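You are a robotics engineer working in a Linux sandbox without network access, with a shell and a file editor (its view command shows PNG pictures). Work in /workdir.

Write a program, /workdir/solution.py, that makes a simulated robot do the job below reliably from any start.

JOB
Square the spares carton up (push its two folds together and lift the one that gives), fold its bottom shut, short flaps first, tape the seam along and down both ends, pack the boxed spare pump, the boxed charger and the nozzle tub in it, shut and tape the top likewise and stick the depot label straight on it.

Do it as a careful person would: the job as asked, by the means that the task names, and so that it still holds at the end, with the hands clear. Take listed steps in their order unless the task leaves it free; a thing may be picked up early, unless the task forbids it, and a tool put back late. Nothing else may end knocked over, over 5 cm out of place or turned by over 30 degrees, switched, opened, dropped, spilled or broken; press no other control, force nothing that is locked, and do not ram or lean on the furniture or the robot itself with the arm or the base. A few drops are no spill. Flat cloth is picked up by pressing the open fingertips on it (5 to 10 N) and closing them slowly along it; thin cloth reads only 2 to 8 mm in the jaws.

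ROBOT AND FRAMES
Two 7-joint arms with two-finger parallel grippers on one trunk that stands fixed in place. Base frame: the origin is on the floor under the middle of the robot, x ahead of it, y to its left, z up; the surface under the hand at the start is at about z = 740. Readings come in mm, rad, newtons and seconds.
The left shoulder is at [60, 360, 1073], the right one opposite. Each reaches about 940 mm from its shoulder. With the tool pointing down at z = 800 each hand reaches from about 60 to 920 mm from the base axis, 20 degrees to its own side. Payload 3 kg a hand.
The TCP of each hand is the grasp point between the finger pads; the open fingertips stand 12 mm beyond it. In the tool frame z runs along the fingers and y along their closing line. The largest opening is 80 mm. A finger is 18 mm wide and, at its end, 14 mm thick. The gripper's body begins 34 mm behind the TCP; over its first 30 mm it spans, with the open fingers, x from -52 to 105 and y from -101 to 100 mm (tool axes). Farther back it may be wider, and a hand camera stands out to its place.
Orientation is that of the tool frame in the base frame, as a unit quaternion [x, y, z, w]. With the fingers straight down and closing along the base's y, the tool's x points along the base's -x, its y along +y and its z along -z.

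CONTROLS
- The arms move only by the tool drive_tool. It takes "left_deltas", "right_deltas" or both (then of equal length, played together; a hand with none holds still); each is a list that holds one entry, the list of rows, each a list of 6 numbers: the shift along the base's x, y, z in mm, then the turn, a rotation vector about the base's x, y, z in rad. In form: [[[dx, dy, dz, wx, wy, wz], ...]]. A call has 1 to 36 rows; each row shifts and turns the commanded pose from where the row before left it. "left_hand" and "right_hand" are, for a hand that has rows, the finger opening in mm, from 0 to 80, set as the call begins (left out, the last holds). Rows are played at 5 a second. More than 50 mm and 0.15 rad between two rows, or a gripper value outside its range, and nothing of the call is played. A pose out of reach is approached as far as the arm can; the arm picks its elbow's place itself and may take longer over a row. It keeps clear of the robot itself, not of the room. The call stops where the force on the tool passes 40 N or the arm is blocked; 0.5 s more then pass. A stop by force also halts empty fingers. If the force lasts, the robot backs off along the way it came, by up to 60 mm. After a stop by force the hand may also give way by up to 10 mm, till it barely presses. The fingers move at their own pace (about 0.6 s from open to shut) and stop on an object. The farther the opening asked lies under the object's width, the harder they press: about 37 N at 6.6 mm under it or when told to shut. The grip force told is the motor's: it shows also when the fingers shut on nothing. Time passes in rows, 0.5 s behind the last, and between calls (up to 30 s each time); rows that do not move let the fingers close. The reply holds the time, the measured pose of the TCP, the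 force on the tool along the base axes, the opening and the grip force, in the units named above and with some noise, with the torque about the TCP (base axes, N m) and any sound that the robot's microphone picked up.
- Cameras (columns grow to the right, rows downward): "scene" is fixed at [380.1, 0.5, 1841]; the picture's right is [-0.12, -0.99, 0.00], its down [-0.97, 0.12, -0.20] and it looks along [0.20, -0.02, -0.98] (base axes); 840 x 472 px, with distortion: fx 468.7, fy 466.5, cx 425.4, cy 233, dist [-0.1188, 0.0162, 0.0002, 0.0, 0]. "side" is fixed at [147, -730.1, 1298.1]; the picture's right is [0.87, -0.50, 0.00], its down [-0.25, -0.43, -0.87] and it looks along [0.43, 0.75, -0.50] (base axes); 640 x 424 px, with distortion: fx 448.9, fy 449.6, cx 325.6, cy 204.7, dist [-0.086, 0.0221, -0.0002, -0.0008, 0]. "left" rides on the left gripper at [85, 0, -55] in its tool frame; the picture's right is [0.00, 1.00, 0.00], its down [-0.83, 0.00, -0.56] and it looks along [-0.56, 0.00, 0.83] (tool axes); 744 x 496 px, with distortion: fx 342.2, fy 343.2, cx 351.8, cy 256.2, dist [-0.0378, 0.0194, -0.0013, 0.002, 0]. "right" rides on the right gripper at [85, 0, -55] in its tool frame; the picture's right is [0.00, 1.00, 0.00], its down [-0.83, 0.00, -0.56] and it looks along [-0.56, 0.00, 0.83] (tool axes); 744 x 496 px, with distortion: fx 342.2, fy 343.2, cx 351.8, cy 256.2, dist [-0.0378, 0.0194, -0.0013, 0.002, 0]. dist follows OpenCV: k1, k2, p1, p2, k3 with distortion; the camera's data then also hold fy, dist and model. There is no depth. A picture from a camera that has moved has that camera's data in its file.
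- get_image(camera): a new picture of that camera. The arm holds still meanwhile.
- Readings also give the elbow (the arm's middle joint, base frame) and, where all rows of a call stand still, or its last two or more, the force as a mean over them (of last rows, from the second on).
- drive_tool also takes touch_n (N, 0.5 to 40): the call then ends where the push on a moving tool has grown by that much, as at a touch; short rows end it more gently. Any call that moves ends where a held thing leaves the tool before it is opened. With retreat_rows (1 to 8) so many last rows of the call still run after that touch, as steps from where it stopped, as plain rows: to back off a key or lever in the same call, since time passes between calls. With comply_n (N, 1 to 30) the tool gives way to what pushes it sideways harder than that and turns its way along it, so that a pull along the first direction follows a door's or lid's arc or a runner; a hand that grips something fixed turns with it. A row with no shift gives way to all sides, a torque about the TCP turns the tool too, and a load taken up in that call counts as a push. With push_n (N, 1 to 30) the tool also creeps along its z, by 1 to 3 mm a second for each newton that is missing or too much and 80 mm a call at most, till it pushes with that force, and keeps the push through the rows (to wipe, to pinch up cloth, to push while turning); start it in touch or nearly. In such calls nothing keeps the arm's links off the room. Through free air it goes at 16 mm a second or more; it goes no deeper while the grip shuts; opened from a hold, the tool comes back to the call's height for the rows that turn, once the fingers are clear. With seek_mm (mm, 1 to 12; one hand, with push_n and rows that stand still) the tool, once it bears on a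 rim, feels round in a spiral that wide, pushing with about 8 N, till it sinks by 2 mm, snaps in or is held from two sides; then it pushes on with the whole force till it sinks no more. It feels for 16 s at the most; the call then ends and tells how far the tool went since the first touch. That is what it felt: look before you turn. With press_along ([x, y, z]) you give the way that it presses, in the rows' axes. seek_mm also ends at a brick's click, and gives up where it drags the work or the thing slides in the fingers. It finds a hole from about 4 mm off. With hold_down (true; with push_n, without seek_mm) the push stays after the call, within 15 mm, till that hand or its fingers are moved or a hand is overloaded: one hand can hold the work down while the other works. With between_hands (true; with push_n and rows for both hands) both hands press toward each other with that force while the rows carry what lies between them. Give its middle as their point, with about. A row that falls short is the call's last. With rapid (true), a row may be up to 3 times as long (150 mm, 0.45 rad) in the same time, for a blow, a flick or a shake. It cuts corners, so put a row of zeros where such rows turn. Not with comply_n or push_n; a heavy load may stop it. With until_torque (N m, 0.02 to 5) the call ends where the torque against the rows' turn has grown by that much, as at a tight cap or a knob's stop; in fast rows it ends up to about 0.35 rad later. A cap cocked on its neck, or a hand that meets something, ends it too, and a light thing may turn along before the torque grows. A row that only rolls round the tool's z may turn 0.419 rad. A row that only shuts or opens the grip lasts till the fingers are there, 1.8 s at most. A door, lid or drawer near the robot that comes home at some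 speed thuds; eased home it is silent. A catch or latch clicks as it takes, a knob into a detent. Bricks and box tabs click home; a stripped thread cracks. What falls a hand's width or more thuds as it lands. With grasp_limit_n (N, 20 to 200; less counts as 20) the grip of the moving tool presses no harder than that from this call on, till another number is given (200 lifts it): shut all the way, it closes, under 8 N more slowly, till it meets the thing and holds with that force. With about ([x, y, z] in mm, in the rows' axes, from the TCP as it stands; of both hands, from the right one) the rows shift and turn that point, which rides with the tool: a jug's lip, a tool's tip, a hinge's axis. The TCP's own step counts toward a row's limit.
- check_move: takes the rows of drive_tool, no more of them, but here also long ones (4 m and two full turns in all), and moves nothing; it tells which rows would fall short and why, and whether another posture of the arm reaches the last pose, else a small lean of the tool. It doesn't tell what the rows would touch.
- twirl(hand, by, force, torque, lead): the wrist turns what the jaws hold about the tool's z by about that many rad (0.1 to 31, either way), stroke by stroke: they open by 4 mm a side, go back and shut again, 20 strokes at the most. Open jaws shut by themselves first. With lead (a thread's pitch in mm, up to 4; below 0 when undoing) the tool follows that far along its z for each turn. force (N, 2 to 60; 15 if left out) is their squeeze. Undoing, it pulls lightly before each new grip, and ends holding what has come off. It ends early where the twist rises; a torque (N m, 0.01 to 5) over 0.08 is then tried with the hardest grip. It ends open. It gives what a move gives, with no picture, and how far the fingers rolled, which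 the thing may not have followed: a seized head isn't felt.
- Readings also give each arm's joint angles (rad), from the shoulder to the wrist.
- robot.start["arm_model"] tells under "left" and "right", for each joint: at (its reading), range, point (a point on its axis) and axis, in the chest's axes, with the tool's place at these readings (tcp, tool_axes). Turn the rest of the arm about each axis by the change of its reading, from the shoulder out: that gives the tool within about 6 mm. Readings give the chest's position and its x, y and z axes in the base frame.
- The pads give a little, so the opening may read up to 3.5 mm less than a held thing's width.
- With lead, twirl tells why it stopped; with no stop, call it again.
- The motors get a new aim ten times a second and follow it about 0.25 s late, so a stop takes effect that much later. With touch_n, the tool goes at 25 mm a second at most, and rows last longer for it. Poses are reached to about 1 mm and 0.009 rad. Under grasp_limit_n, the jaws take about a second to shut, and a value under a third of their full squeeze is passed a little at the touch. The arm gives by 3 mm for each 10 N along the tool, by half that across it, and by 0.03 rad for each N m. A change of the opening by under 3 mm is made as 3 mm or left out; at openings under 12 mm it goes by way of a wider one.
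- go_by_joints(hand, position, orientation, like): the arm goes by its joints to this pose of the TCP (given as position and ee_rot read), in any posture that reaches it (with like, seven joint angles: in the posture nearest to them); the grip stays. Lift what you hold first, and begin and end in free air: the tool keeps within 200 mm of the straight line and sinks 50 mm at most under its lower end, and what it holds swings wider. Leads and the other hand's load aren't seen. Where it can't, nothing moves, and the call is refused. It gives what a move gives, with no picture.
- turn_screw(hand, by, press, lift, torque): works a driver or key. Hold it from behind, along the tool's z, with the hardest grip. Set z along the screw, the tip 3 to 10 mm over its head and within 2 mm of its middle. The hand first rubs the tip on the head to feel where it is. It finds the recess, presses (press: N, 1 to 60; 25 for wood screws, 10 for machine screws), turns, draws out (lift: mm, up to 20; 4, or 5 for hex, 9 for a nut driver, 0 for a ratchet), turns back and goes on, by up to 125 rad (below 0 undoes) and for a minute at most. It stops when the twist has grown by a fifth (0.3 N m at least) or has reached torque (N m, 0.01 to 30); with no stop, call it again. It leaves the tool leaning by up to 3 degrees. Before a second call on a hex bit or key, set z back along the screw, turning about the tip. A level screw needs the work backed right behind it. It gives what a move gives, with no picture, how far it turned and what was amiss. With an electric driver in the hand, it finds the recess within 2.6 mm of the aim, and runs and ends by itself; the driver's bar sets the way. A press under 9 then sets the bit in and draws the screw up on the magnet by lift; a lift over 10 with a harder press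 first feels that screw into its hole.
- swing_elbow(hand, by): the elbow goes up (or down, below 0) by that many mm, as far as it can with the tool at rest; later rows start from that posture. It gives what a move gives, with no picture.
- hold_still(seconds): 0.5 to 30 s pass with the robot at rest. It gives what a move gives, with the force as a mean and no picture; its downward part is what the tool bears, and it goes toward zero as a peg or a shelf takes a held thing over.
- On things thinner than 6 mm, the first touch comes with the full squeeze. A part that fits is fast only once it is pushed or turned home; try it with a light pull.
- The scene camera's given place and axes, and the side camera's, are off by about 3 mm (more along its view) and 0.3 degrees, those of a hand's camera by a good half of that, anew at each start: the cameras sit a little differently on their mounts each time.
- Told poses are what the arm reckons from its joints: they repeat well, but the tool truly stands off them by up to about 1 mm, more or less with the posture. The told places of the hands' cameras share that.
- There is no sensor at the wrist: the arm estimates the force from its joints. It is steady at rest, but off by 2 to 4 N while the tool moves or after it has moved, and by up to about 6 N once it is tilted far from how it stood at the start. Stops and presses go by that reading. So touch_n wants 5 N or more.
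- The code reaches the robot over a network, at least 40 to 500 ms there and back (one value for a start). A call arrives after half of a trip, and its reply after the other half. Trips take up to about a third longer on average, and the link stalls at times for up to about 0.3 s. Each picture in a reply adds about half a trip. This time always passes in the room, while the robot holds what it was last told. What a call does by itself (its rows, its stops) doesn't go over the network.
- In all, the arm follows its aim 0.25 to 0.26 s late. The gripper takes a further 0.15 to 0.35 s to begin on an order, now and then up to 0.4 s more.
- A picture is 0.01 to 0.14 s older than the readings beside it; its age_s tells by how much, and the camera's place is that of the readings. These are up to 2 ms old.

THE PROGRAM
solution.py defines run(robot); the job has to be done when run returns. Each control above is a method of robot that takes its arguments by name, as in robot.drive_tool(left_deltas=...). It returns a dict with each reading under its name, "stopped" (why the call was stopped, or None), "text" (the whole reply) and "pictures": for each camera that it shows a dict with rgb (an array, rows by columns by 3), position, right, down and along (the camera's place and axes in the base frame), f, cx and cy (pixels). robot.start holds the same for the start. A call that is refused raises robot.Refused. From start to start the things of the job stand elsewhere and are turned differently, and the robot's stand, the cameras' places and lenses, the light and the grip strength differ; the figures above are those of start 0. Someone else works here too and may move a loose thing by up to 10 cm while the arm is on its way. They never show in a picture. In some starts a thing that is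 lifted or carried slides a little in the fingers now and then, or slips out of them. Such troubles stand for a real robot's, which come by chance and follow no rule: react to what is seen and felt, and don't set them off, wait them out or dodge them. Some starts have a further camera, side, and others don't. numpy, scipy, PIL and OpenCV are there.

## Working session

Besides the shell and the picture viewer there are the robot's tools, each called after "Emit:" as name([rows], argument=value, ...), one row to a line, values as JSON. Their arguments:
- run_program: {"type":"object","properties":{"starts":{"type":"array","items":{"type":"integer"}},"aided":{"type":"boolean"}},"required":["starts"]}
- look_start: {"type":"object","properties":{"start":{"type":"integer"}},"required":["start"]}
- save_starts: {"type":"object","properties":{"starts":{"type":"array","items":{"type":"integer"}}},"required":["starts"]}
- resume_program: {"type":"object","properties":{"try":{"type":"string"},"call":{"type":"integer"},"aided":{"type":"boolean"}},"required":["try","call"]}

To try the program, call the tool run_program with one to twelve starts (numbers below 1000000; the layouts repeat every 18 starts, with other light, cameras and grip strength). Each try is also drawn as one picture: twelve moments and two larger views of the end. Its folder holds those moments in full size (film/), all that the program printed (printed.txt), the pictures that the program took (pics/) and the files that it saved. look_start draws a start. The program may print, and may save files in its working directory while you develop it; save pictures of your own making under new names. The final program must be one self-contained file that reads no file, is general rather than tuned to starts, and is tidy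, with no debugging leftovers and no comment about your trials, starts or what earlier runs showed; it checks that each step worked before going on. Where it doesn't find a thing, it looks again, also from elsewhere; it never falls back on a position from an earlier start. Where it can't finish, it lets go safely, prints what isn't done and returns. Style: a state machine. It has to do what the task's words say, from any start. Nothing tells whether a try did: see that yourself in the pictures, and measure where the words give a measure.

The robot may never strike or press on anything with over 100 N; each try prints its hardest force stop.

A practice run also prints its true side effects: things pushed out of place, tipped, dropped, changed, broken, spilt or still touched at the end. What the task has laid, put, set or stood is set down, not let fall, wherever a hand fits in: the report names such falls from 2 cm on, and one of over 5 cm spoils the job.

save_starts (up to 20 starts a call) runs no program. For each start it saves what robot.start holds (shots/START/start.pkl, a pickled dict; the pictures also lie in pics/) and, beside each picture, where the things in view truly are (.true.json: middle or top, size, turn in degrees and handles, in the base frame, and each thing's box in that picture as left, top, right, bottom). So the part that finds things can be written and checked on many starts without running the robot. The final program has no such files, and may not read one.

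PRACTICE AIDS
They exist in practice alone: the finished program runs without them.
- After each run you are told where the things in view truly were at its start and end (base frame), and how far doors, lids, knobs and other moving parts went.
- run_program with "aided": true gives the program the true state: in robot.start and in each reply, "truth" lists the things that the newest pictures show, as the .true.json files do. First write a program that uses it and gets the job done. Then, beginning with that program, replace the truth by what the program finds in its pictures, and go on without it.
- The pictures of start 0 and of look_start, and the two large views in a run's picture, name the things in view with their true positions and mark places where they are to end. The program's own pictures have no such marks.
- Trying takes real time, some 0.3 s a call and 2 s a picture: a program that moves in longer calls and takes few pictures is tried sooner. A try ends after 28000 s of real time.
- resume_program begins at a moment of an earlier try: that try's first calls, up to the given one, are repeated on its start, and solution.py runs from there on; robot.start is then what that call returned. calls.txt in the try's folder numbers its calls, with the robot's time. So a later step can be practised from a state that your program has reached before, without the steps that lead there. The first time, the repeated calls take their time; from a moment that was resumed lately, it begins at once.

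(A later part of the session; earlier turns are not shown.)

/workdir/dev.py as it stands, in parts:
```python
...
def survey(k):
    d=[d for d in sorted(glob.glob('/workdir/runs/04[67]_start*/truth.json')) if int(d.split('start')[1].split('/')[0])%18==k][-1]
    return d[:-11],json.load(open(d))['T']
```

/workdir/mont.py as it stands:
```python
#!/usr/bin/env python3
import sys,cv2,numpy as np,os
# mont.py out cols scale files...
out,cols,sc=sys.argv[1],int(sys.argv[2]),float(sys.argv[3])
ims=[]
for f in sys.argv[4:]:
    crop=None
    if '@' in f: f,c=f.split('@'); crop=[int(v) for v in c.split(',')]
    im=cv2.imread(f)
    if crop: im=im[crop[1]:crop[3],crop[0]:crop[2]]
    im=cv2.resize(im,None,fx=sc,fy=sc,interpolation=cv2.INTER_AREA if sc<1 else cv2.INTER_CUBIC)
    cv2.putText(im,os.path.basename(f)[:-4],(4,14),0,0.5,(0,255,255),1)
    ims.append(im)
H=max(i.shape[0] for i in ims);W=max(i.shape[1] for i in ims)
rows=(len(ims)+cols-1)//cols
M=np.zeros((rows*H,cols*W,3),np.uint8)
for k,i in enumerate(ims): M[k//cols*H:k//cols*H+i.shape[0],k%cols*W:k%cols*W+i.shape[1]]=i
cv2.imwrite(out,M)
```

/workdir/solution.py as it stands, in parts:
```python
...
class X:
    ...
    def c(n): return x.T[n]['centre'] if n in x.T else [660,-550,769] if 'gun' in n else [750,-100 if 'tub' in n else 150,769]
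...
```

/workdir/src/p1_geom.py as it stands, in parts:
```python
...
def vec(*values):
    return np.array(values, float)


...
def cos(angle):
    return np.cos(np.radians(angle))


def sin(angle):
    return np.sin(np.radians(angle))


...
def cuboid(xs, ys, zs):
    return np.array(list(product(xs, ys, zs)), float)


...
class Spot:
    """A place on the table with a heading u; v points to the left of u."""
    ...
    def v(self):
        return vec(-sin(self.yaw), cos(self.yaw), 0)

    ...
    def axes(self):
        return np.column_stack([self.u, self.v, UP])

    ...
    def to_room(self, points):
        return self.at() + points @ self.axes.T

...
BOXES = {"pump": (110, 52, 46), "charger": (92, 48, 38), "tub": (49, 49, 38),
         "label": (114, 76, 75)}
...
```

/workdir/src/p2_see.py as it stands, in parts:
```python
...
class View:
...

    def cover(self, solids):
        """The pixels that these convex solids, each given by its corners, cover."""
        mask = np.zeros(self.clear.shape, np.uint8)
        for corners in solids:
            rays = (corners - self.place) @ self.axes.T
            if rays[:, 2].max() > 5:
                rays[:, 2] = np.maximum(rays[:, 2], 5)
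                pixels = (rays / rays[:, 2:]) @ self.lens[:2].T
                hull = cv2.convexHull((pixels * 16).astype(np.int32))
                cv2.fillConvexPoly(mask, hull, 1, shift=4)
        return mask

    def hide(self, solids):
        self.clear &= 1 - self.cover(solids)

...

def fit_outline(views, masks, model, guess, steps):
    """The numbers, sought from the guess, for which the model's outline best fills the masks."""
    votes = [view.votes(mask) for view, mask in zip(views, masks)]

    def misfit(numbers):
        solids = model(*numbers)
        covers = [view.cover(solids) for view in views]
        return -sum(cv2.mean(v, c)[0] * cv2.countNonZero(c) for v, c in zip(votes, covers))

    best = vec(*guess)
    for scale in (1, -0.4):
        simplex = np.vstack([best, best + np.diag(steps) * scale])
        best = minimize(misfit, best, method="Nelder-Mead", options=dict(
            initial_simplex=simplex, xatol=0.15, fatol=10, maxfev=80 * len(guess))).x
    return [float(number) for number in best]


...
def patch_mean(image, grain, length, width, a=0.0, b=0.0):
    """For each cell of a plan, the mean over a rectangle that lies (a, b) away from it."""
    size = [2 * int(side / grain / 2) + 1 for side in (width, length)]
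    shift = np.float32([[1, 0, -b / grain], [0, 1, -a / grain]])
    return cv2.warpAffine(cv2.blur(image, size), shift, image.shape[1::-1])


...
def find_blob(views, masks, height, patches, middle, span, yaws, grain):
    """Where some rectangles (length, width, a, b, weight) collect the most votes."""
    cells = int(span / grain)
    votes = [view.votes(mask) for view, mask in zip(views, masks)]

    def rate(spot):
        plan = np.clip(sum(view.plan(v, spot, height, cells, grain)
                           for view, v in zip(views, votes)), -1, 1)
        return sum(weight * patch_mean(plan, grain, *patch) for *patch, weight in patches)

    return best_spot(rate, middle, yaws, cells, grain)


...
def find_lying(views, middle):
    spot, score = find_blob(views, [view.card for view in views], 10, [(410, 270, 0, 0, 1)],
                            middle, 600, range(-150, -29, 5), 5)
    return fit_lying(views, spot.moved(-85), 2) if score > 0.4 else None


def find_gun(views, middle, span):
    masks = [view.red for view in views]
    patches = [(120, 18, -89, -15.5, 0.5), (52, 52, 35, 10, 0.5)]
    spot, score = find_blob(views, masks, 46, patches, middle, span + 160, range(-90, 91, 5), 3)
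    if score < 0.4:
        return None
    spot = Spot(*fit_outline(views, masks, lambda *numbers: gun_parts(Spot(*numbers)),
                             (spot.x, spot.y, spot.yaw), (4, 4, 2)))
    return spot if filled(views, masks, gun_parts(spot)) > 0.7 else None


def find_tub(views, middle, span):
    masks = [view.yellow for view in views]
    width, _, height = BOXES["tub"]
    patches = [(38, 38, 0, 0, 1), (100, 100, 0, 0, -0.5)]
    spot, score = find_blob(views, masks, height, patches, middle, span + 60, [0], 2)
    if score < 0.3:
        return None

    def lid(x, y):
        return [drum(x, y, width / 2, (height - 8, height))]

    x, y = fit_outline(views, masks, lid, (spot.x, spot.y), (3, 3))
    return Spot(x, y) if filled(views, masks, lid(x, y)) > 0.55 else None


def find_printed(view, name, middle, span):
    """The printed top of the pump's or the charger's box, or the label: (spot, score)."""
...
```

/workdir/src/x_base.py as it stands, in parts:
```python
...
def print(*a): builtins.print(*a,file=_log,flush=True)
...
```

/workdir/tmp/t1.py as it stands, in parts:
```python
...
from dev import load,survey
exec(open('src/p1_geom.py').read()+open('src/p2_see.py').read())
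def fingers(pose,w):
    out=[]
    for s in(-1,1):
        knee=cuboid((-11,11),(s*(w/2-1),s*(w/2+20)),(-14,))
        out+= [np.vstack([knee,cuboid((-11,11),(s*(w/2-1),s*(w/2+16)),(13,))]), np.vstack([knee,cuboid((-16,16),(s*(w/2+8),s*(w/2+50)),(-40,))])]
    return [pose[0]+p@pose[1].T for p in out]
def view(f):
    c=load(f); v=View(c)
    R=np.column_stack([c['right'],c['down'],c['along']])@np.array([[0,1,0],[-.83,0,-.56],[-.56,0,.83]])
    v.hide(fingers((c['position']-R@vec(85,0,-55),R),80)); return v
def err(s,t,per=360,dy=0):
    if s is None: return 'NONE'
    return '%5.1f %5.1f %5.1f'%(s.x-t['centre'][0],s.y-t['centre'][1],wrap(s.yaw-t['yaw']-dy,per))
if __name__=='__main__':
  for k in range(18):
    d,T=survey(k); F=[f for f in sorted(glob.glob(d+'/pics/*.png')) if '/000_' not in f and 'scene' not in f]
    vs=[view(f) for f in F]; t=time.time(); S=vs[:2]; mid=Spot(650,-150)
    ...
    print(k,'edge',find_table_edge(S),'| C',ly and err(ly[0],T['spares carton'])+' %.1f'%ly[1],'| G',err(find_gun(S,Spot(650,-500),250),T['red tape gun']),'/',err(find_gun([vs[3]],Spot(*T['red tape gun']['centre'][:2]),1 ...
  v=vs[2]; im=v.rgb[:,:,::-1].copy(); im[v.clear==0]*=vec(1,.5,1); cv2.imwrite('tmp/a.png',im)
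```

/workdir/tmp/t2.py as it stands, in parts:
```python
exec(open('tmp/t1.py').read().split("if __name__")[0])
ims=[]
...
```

View /workdir/tmp/a.png

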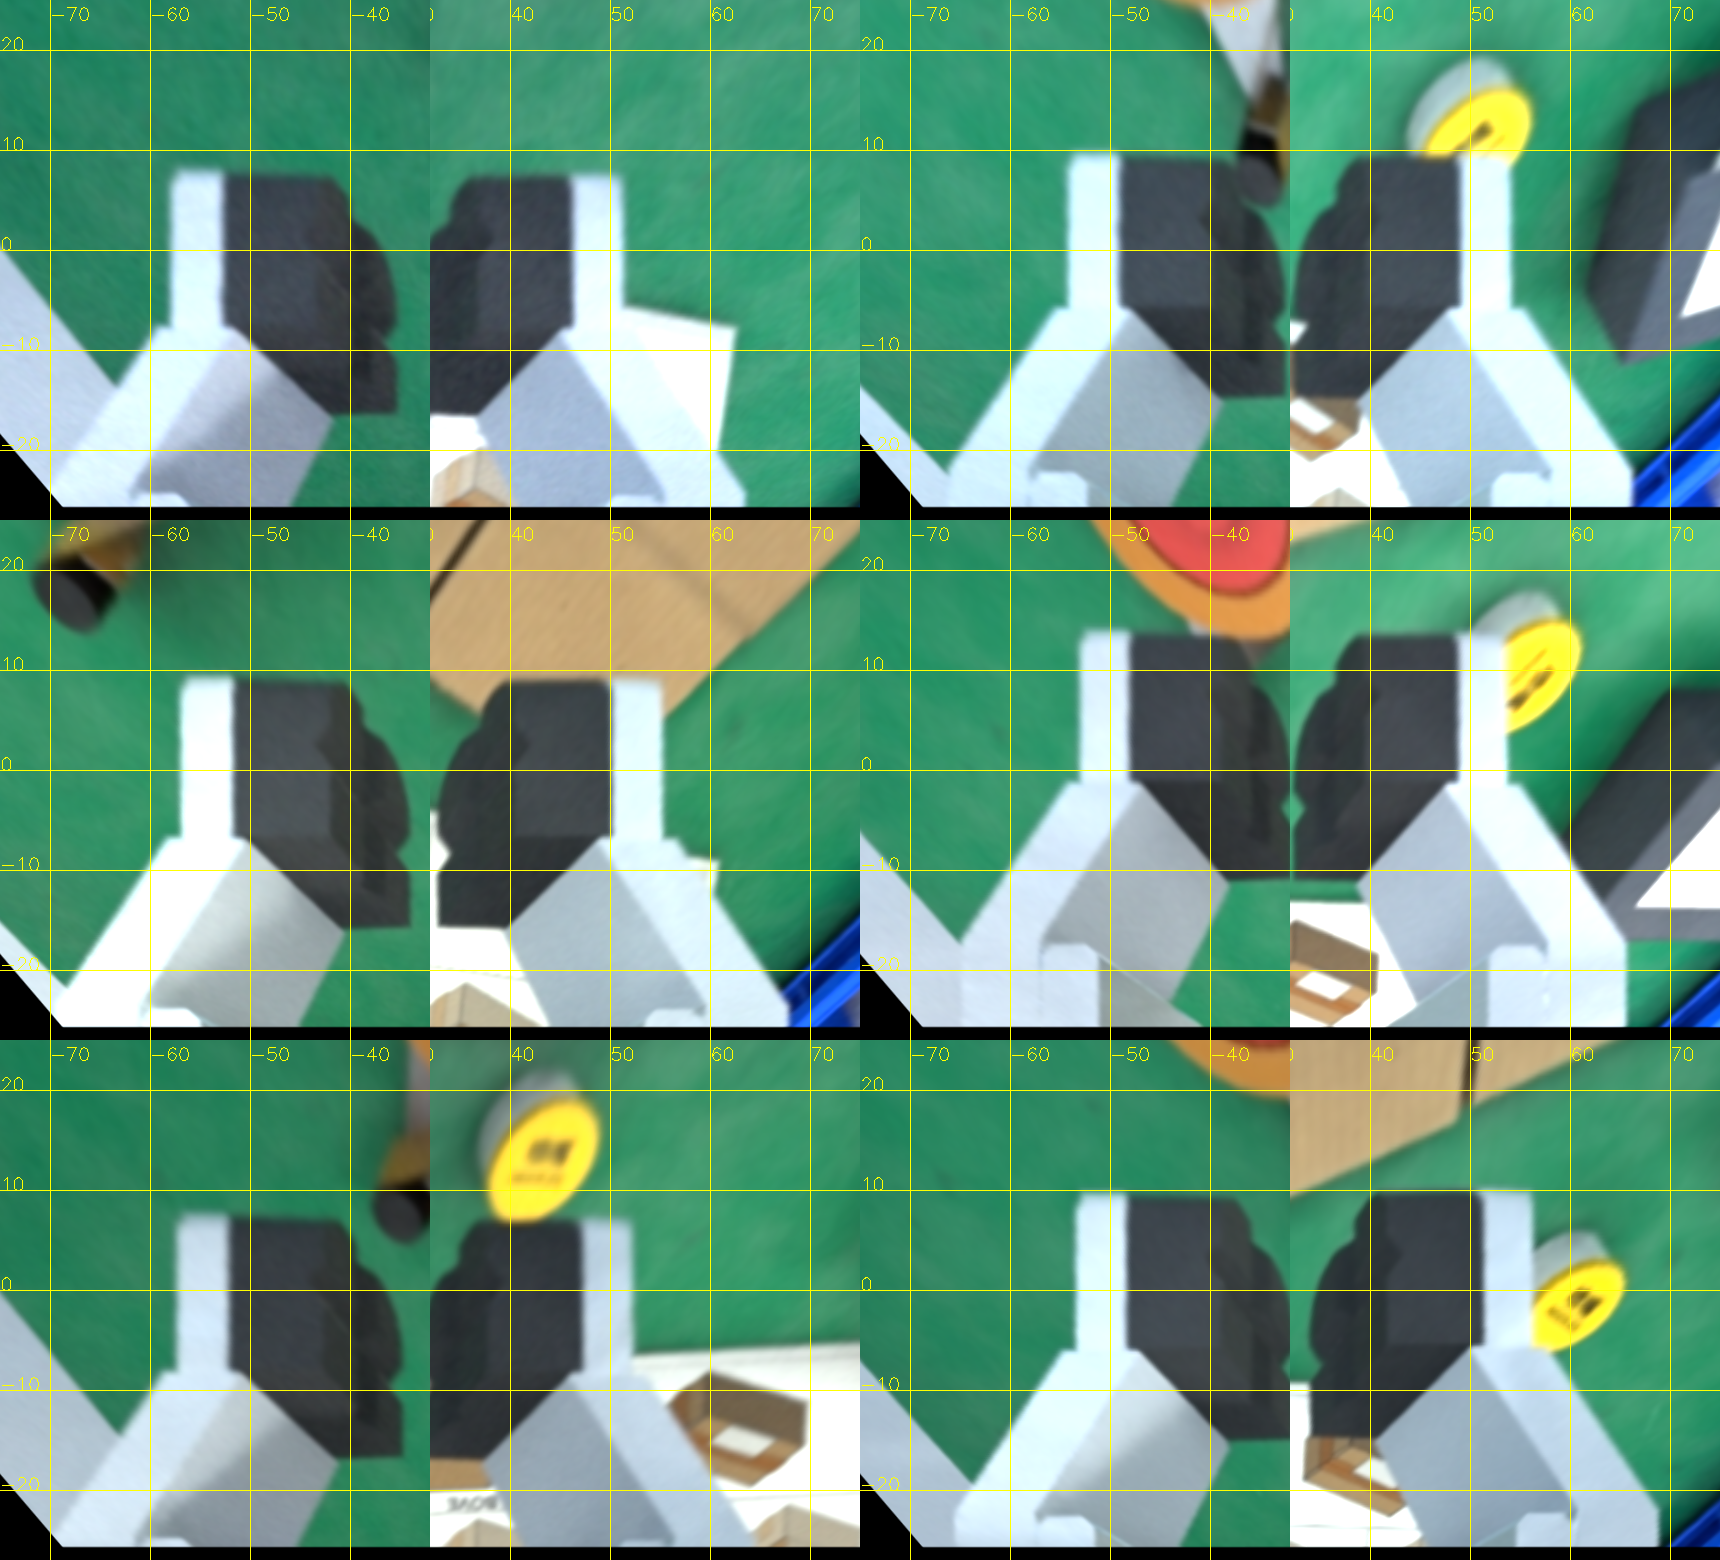

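```bash
cd /workdir && python3 - <<'E'
s=open('src/p2_see.py').read()
s=s.replace('''    def cover(self, solids):''','''    def project(self, points):
        rays = (points - self.place) @ self.axes.T
        rays[..., 2] = np.maximum(rays[..., 2], 5)
        return (rays / rays[..., 2:]) @ self.lens[:2].T

    def cover(self, solids):''')
s=s.replace('''            rays = (corners - self.place) @ self.axes.T
            if rays[:, 2].max() > 5:
                rays[:, 2] = np.maximum(rays[:, 2], 5)
                pixels = (rays / rays[:, 2:]) @ self.lens[:2].T
                hull = cv2.convexHull((pixels * 16).astype(np.int32))
''','''            if ((corners - self.place) @ self.axes[2]).max() > 5:
                hull = cv2.convexHull((self.project(corners) * 16).astype(np.int32))
''')
s=s.replace('''def fit_outline(''','''def mount_error(view, pose, opening):
    """How far a hand's camera sits from its told place, in tool axes, by the pads' dark rims."""
    rim = [(9.7, z, 0.8, 0) for z in np.linspace(-3, 7, 12)]
    rim += [(7.7 - t, -7 - 0.96 * t, 0.55, -0.55) for t in np.linspace(0, 7, 12)]
    errors = cuboid(*[np.arange(-7, 7.1, 0.5)] * 3)
    light = cv2.GaussianBlur(view.log[:, :, 0], (0, 0), 2)

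    def brightness(side):
        points = np.array([(9, s * (opening / 2 + y + side * dy), z + side * dz)
                           for y, z, dy, dz in rim for s in (-1, 1)])
        pixels = view.project(pose[0] + (points - errors[:, None]) @ pose[1].T)
        return cv2.remap(light, pixels.astype(np.float32), None, cv2.INTER_LINEAR).mean(axis=1)

    contrast = brightness(1) - brightness(-1)
    return errors[contrast >= contrast.max() - 0.03].mean(axis=0)


def fit_outline(''',1)
s=s.replace('''    patches = [(38, 38, 0, 0, 1), (100, 100, 0, 0, -0.5)]
    spot, score = find_blob(views, masks, height, patches, middle, span + 60, [0], 2)
    if score < 0.3:''','''    spot, score = find_blob(views, masks, height, [(40, 40, 0, 0)], middle, span + 60, [0], 2)
    if score < 0.2:''')
s=s.replace('[(410, 270, 0, 0, 1)]','[(410, 270, 0, 0)]').replace('[(120, 18, -89, -15.5, 0.5), (52, 52, 35, 10, 0.5)]','[(120, 18, -89, -15.5), (52, 52, 35, 10)]')
s=s.replace('(length, width, a, b, weight)','(length, width, a, b)').replace('sum(weight * patch_mean(plan, grain, *patch) for *patch, weight in patches)','sum(patch_mean(plan, grain, *patch) for patch in patches) / len(patches)')
open('src/p2_see.py','w').write(s)
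s=open('tmp/t1.py').read()
s=s.replace("[[0,1,0],[-.83,0,-.56],[-.56,0,.83]])","[[0,1,0],[-cos(34.2),0,-sin(34.2)],[-sin(34.2),0,cos(34.2)]])")
s=s.replace("    v.hide(fingers((c['position']-R@vec(85,0,-55),R),80)); return v","    p=(c['position']-R@vec(85,0,-55),R); v.e=mount_error(v,p,80); v.place=v.place+R@v.e; v.hide(fingers(p,80)); return v")
s=s.replace("  for k in range(18):","  E=[]\n  for k in range(18):").replace("    ly=find","    E+=[vs[0].e,vs[1].e]; print(np.std([v.e for v in vs[::2]],0).max().round(1),end=' ')\n    ly=find").replace("  v=vs[2]; im","  print(np.mean(E,0),np.std(E,0))\n  #")
open('tmp/t1.py','w').write(s)
E
python3 tmp/t1.py
cat > tmp/t3.py <<'E'
exec(open('tmp/t1.py').read().split("if __name__")[0])
for k in range(18):
    d,T=survey(k); F=[f for f in sorted(glob.glob(d+'/pics/*.png')) if '/000_' not in f and 'left' in f]
    vs=[view(f) for f in F]; t=time.time(); o=[]
    for n,N,i,dy in (('pump','boxed spare pump',1,0),('charger','boxed charger',2,0),('label','depot label',3,90)):
        s,sc=find_printed(vs[0],n,Spot(650,150),250); s2,sc2=find_printed(vs[i],n,Spot(*T[N]['centre'][:2]),100)
        o.append(err(s,T[N],180,dy)+' %.2f/'%sc+err(s2,T[N],180,dy)+' %.2f'%sc2)
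    print(k,' | '.join(o),'%.1fs'%(time.time()-t))
E
python3 tmp/t3.py
```

```text
0.0 0 edge 368.0 | C  -1.7  -0.9  -0.3 1.8 | G   0.1  -3.8   0.7 /  -0.1  -2.5   0.3 | T NONE / NONE 0.5s
0.1 1 edge 368.0 | C  -1.8   1.9   0.2 0.3 | G   0.9   2.8   0.8 /   0.7   0.9   0.3 | T NONE / NONE 0.4s
0.0 2 edge 416.0 | C  -1.9   0.1  -0.0 0.7 | G   0.3  -1.6   0.8 /   1.0  -1.7   0.7 | T NONE / NONE 0.4s
0.0 3 edge 416.0 | C  -2.3   0.8   0.6 2.6 | G   1.7   1.1   1.1 /   1.4   0.5   1.1 | T NONE / NONE 0.4s
0.0 4 edge 368.0 | C  -1.7   0.1   0.7 0.9 | G   0.3  -2.1   0.2 /   0.4  -2.6   0.1 | T NONE / NONE 0.4s
0.0 5 edge 418.0 | C  -2.0  -0.8  -0.0 1.9 | G  -0.9  -1.6  -0.4 /  -0.3  -0.5   0.3 | T NONE / NONE 0.4s
0.0 6 edge 366.0 | C  -0.9   0.2   0.4 1.2 | G  -1.7  -1.4   0.3 /   0.1  -1.5   0.6 | T NONE / NONE 0.4s
0.1 7 edge 418.0 | C  -0.3   1.5  -0.2 0.5 | G   0.9  -0.1   0.0 /   0.7  -1.1   0.4 | T NONE / NONE 0.4s
0.0 8 edge 418.0 | C  -1.0   1.5   0.3 1.9 | G   1.0   0.1  -0.2 /   1.2  -0.3   0.3 | T NONE / NONE 0.4s
0.0 9 edge 370.0 | C  -0.0  -2.0  -0.1 2.2 | G   1.8  -4.1   0.4 /   2.0  -3.1   0.3 | T NONE / NONE 0.3s
0.1 10 edge 418.0 | C  -1.6   2.0   0.2 3.2 | G  -0.5   0.4   0.7 /   0.9   0.3   0.8 | T NONE / NONE 0.4s
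0.0 11 edge 418.0 | C  -1.8   0.2  -0.3 2.7 | G   0.6  -0.7   0.7 /   0.6  -1.1   0.4 | T NONE / NONE 0.4s
0.0 12 edge 416.0 | C  -1.1   0.5   0.1 2.1 | G   1.4  -1.0   0.9 /   0.6  -1.2   0.4 | T NONE / NONE 0.4s
0.1 13 edge 418.0 | C  -1.1   1.3  -0.2 1.5 | G   0.1   0.3   0.2 /  -0.0   0.2   0.5 | T NONE / NONE 0.4s
0.1 14 edge 366.0 | C  -2.4  -0.1  -0.0 1.9 | G  -1.4  -0.6   0.4 /  -1.5  -1.6   0.2 | T NONE / NONE 0.5s
0.1 15 edge 468.0 | C  -0.6   0.5   0.5 1.7 | G   0.9   0.1   2.3 /   1.6  -0.5   1.0 | T NONE / NONE 0.5s
0.0 16 edge 418.0 | C  -0.6   1.4  -0.4 1.9 | G  -0.0  -2.5   0.0 /   0.9  -1.3   0.2 | T NONE / NONE 0.5s
0.0 17 edge 416.0 | C  -2.1   0.5   0.1 1.2 | G   1.0   1.0   0.5 /   0.4   0.3   0.9 | T NONE / NONE 0.5s
[ 0.69444444  0.06365741 -0.21990741] [1.29770096 1.27447059 1.60885292]
0  -2.7  -1.6   0.0 0.75/ -1.4  -0.6   0.0 0.78 |  -3.3  -1.4   0.5 0.88/ -2.2  -0.1   0.5 0.90 |  -1.9  -1.1   0.0 0.81/ -2.1  -1.4   0.0 0.90 8.3s
1  -1.3  -0.2   0.5 0.75/ -1.4   0.3   0.5 0.70 | 223.2   6.6  80.0 0.48/ -0.7  -0.1   0.0 0.91 |  -0.4  -0.7   0.0 0.52/ -0.5  -0.2   0.0 0.89 7.4s
2  -2.5   0.0  -0.5 0.78/ -2.2   0.5  -0.5 0.73 |  -2.1   0.1   0.0 0.87/ -1.9  -0.7   0.0 0.92 |  -1.7  -0.0   0.0 0.87/ -1.5  -0.4   0.0 0.89 7.5s
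3  -4.0  -0.4  -0.5 0.79/ -2.8   0.3  -1.0 0.80 |  -3.2  -0.2   0.5 0.88/ -2.1   0.3   0.5 0.92 |  -2.0   0.1   0.0 0.74/ -1.1   0.2   0.0 0.90 7.9s
4  -2.0  -0.4   0.0 0.73/ -0.4  -0.2   0.0 0.74 |  -2.2   0.0   0.0 0.89/ -0.9  -0.4   0.0 0.92 |  -1.4  -0.3   0.5 0.69/ -0.8  -0.8   0.5 0.89 7.7s
5  -1.7  -0.9   0.5 0.39/ -0.7  -0.9   0.0 0.80 |  -2.1  -1.4   0.0 0.89/ -1.6  -1.4   0.0 0.92 |  -0.8  -3.0  -0.5 0.62/ -0.4  -1.8  -0.5 0.90 7.4s
6  -1.1   0.9   0.5 0.73/ -0.5   0.1   0.0 0.76 |  -0.2   0.8   0.0 0.89/  0.0   0.0   0.0 0.91 |  -0.2   0.7   0.0 0.87/ -0.1   0.5   0.0 0.90 7.1s
7  -2.2   0.6   0.0 0.78/ -1.9   0.7   1.5 0.73 |  -1.4   0.5   0.0 0.87/ -1.1   0.1   0.0 0.91 |  -0.2   0.0   0.0 0.47/ -1.1  -0.2  -0.5 0.89 7.5s
8  -0.8  -1.8   0.0 0.76/  0.3  -1.1   0.5 0.74 |  -0.5  -0.8  -0.5 0.88/ -0.2  -0.7  -0.5 0.91 |   0.9  -1.8  -0.5 0.68/  1.0  -0.6   0.0 0.89 8.0s
9  -0.6  -0.5   0.0 0.71/ -1.1   0.5   1.0 0.69 |  -0.8  -0.4   0.5 0.89/ -0.9  -0.5   0.5 0.92 |   0.2   0.2   0.5 0.70/ -0.2  -0.5   0.5 0.90 7.1s
10  -0.6  -2.1   0.0 0.68/ -0.5  -0.1   0.0 0.76 |  -1.4  -1.6   0.0 0.87/ -1.6   0.2   0.0 0.92 |  -0.0  -1.6  -0.5 0.89/  0.1  -1.0  -0.5 0.90 7.5s
11  -2.7  -1.6   0.5 0.74/ -2.0  -0.3   0.0 0.75 |  -2.1  -1.2   0.0 0.89/ -1.6  -0.2   0.0 0.90 |  -0.6  -1.7  -0.5 0.56/ -1.1   0.0  -0.5 0.90 8.3s
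12  -1.8   0.0   0.0 0.72/  0.0   0.0   0.0 0.73 |  -2.2   0.6   0.0 0.90/ -1.1   0.4   0.0 0.91 |  -1.3   0.0   0.5 0.89/ -0.5   0.0   0.5 0.91 7.9s
13  -1.4   0.4   0.0 0.73/ -1.5   0.0   0.5 0.68 |  -0.6   0.7  -0.5 0.87/ -0.3   1.8  -0.5 0.91 |  -0.2   0.1   0.0 0.56/  0.1  -0.5  -0.5 0.90 7.8s
14  -3.0   0.4   0.0 0.74/ -2.0   0.3  -0.5 0.79 |  -2.8   0.3   0.0 0.89/ -1.6   0.3   0.0 0.90 |  -1.8   0.1   0.0 0.61/ -1.5  -0.1   0.0 0.89 8.0s
15   0.6  -0.2   0.5 0.77/  0.5  -0.2   0.5 0.80 |  -0.3  -0.4   0.5 0.88/ -0.5   0.2   0.5 0.90 |   1.5  -0.0   0.5 0.90/  1.5   0.3   0.5 0.91 7.7s
16  -1.2  -1.4  -0.5 0.75/ -1.0  -0.5  -0.5 0.76 |  -0.7  -0.6   0.0 0.87/ -0.7  -0.1   0.0 0.91 |   0.3  -0.2  -0.5 0.90/  0.5   0.1  -0.5 0.91 8.0s
17  -2.1   0.3   0.0 0.73/ -1.0   0.5   0.5 0.70 |  -2.3   0.6   0.5 0.88/ -0.9   0.4   0.5 0.91 |  -1.8   1.3   0.0 0.77/ -0.7   0.9   0.0 0.90 8.1s
```

```bash
cd /workdir && sed -i 's/return \[drum(x, y, width \/ 2, (height - 8, height))\]/return [Spot(x, y).to_room(drum(0, 0, width \/ 2, (height - 8, height)))]/; s/rim = \[(9.7, z/rim = [(10.1, z/; s/(7.7 - t, -7 - 0.96/(8.1 - t, -6.8 - 0.96/' src/p2_see.py && python3 tmp/t1.py | sed 's/.*| T//' | tr '\n' ';' ; d=$(python3 -c "from dev import *;print(survey(1)[0])"); e=$(python3 -c "from dev import *;print(survey(5)[0])"); python3 mont.py tmp/a.png 2 1 $d/pics/002_left.png $e/pics/002_left.png
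```

```text
  -1.0  -2.3 /   0.3  -2.5 0.4s; NONE /  -1.1   1.1 0.4s;  -0.6  -2.5 /  -0.8  -1.5 0.4s; NONE /  -0.2  -0.4 0.4s;  -0.8  -0.9 /   0.0  -0.7 0.4s;  -1.7  -3.5 /  -1.5  -2.0 0.4s;  -1.6  -2.4 /  -1.4  -0.8 0.4s;  -0.8  -0.8 /  -0.3  -1.5 0.4s;   0.5  -3.5 /  -0.4   0.4 0.4s;   0.9  -2.2 /   0.3  -2.0 0.4s;  -0.8  -2.4 /  -1.0   0.2 0.4s;  -1.3  -1.7 /   0.7  -0.1 0.4s;   0.0  -0.6 /   0.9  -0.3 0.4s;   1.5  -0.0 /   0.5  -0.0 0.4s;  -1.5  -0.4 /  -1.2  -1.1 0.4s;   0.8   0.7 /   0.1  -0.7 0.4s;   1.7  -0.6 /  -1.1  -0.5 0.4s;  -1.7   0.2 /  -0.2   0.7 0.4s;[ 1.26534392  0.03849206 -0.44090608] [1.31600515 1.29732567 1.62636267];
```

View /workdir/tmp/a.png

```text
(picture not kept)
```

```bash
cd /workdir && sed -i 's/rim = \[(10.1, z/rim = [(9.2, z/; s/(8.1 - t, -6.8 - 0.96/(7.2 - t, -6.9 - 0.96/' src/p2_see.py && python3 tmp/t1.py | tail -1; cat > tmp/t3.py <<'E'
exec(open('tmp/t1.py').read().split("if __name__")[0])
# false-positive level: hide the true thing and look at the best remaining score
for k in range(18):
    d,T=survey(k); F=[f for f in sorted(glob.glob(d+'/pics/*.png')) if '/000_' not in f and 'left' in f]
    o=[]
    for n,N,i,dy in (('pump','boxed spare pump',1,0),('charger','boxed charger',2,0),('label','depot label',3,90)):
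        v=view(F[0]); L,W,H=BOXES[n]
        v.hide([Spot(*T[N]['centre'][:2],T[N]['yaw']+dy).to_room(cuboid((-L/2,L/2),(-W/2,W/2),(0,H)))])
        s,sc=find_printed(v,n,Spot(650,150),250)
        o.append('%s %.2f (%d,%d)'%(n[0],sc,s.x,s.y))
    print(k,' '.join(o))
E
python3 tmp/t3.py
```

```text
[-0.11828704  0.04884259  0.3599537 ] [1.2881266  1.266181   1.59256788]
0 p 0.37 (482,317) c 0.59 (682,237) l 0.21 (444,318)
1 p 0.23 (836,209) c 0.48 (814,53) l 0.10 (919,278)
2 p 0.33 (594,289) c 0.64 (739,205) l 0.12 (586,272)
3 p 0.36 (697,232) c 0.64 (740,93) l 0.11 (675,237)
4 p 0.36 (439,261) c 0.54 (673,162) l 0.12 (453,269)
5 p 0.31 (541,155) c 0.56 (813,40) l 0.20 (574,122)
6 p 0.41 (482,227) c 0.65 (614,128) l 0.15 (462,216)
7 p 0.40 (557,229) c 0.43 (747,211) l 0.13 (559,208)
8 p 0.37 (678,122) c 0.51 (837,97) l 0.12 (656,120)
9 p 0.39 (590,170) c 0.54 (733,152) l 0.11 (567,186)
10 p 0.34 (531,328) c 0.64 (648,150) l 0.19 (586,311)
11 p 0.36 (532,199) c 0.47 (827,122) l 0.09 (527,183)
12 p 0.39 (690,150) c 0.63 (772,95) l 0.12 (940,-11)
13 p 0.36 (713,159) c 0.42 (853,118) l 0.08 (722,168)
14 p 0.39 (455,43) c 0.52 (716,80) l 0.16 (484,32)
15 p 0.42 (718,139) c 0.66 (826,139) l 0.14 (879,19)
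16 p 0.35 (566,268) c 0.67 (764,159) l 0.14 (928,61)
17 p 0.36 (568,224) c 0.54 (750,161) l 0.11 (581,234)
```

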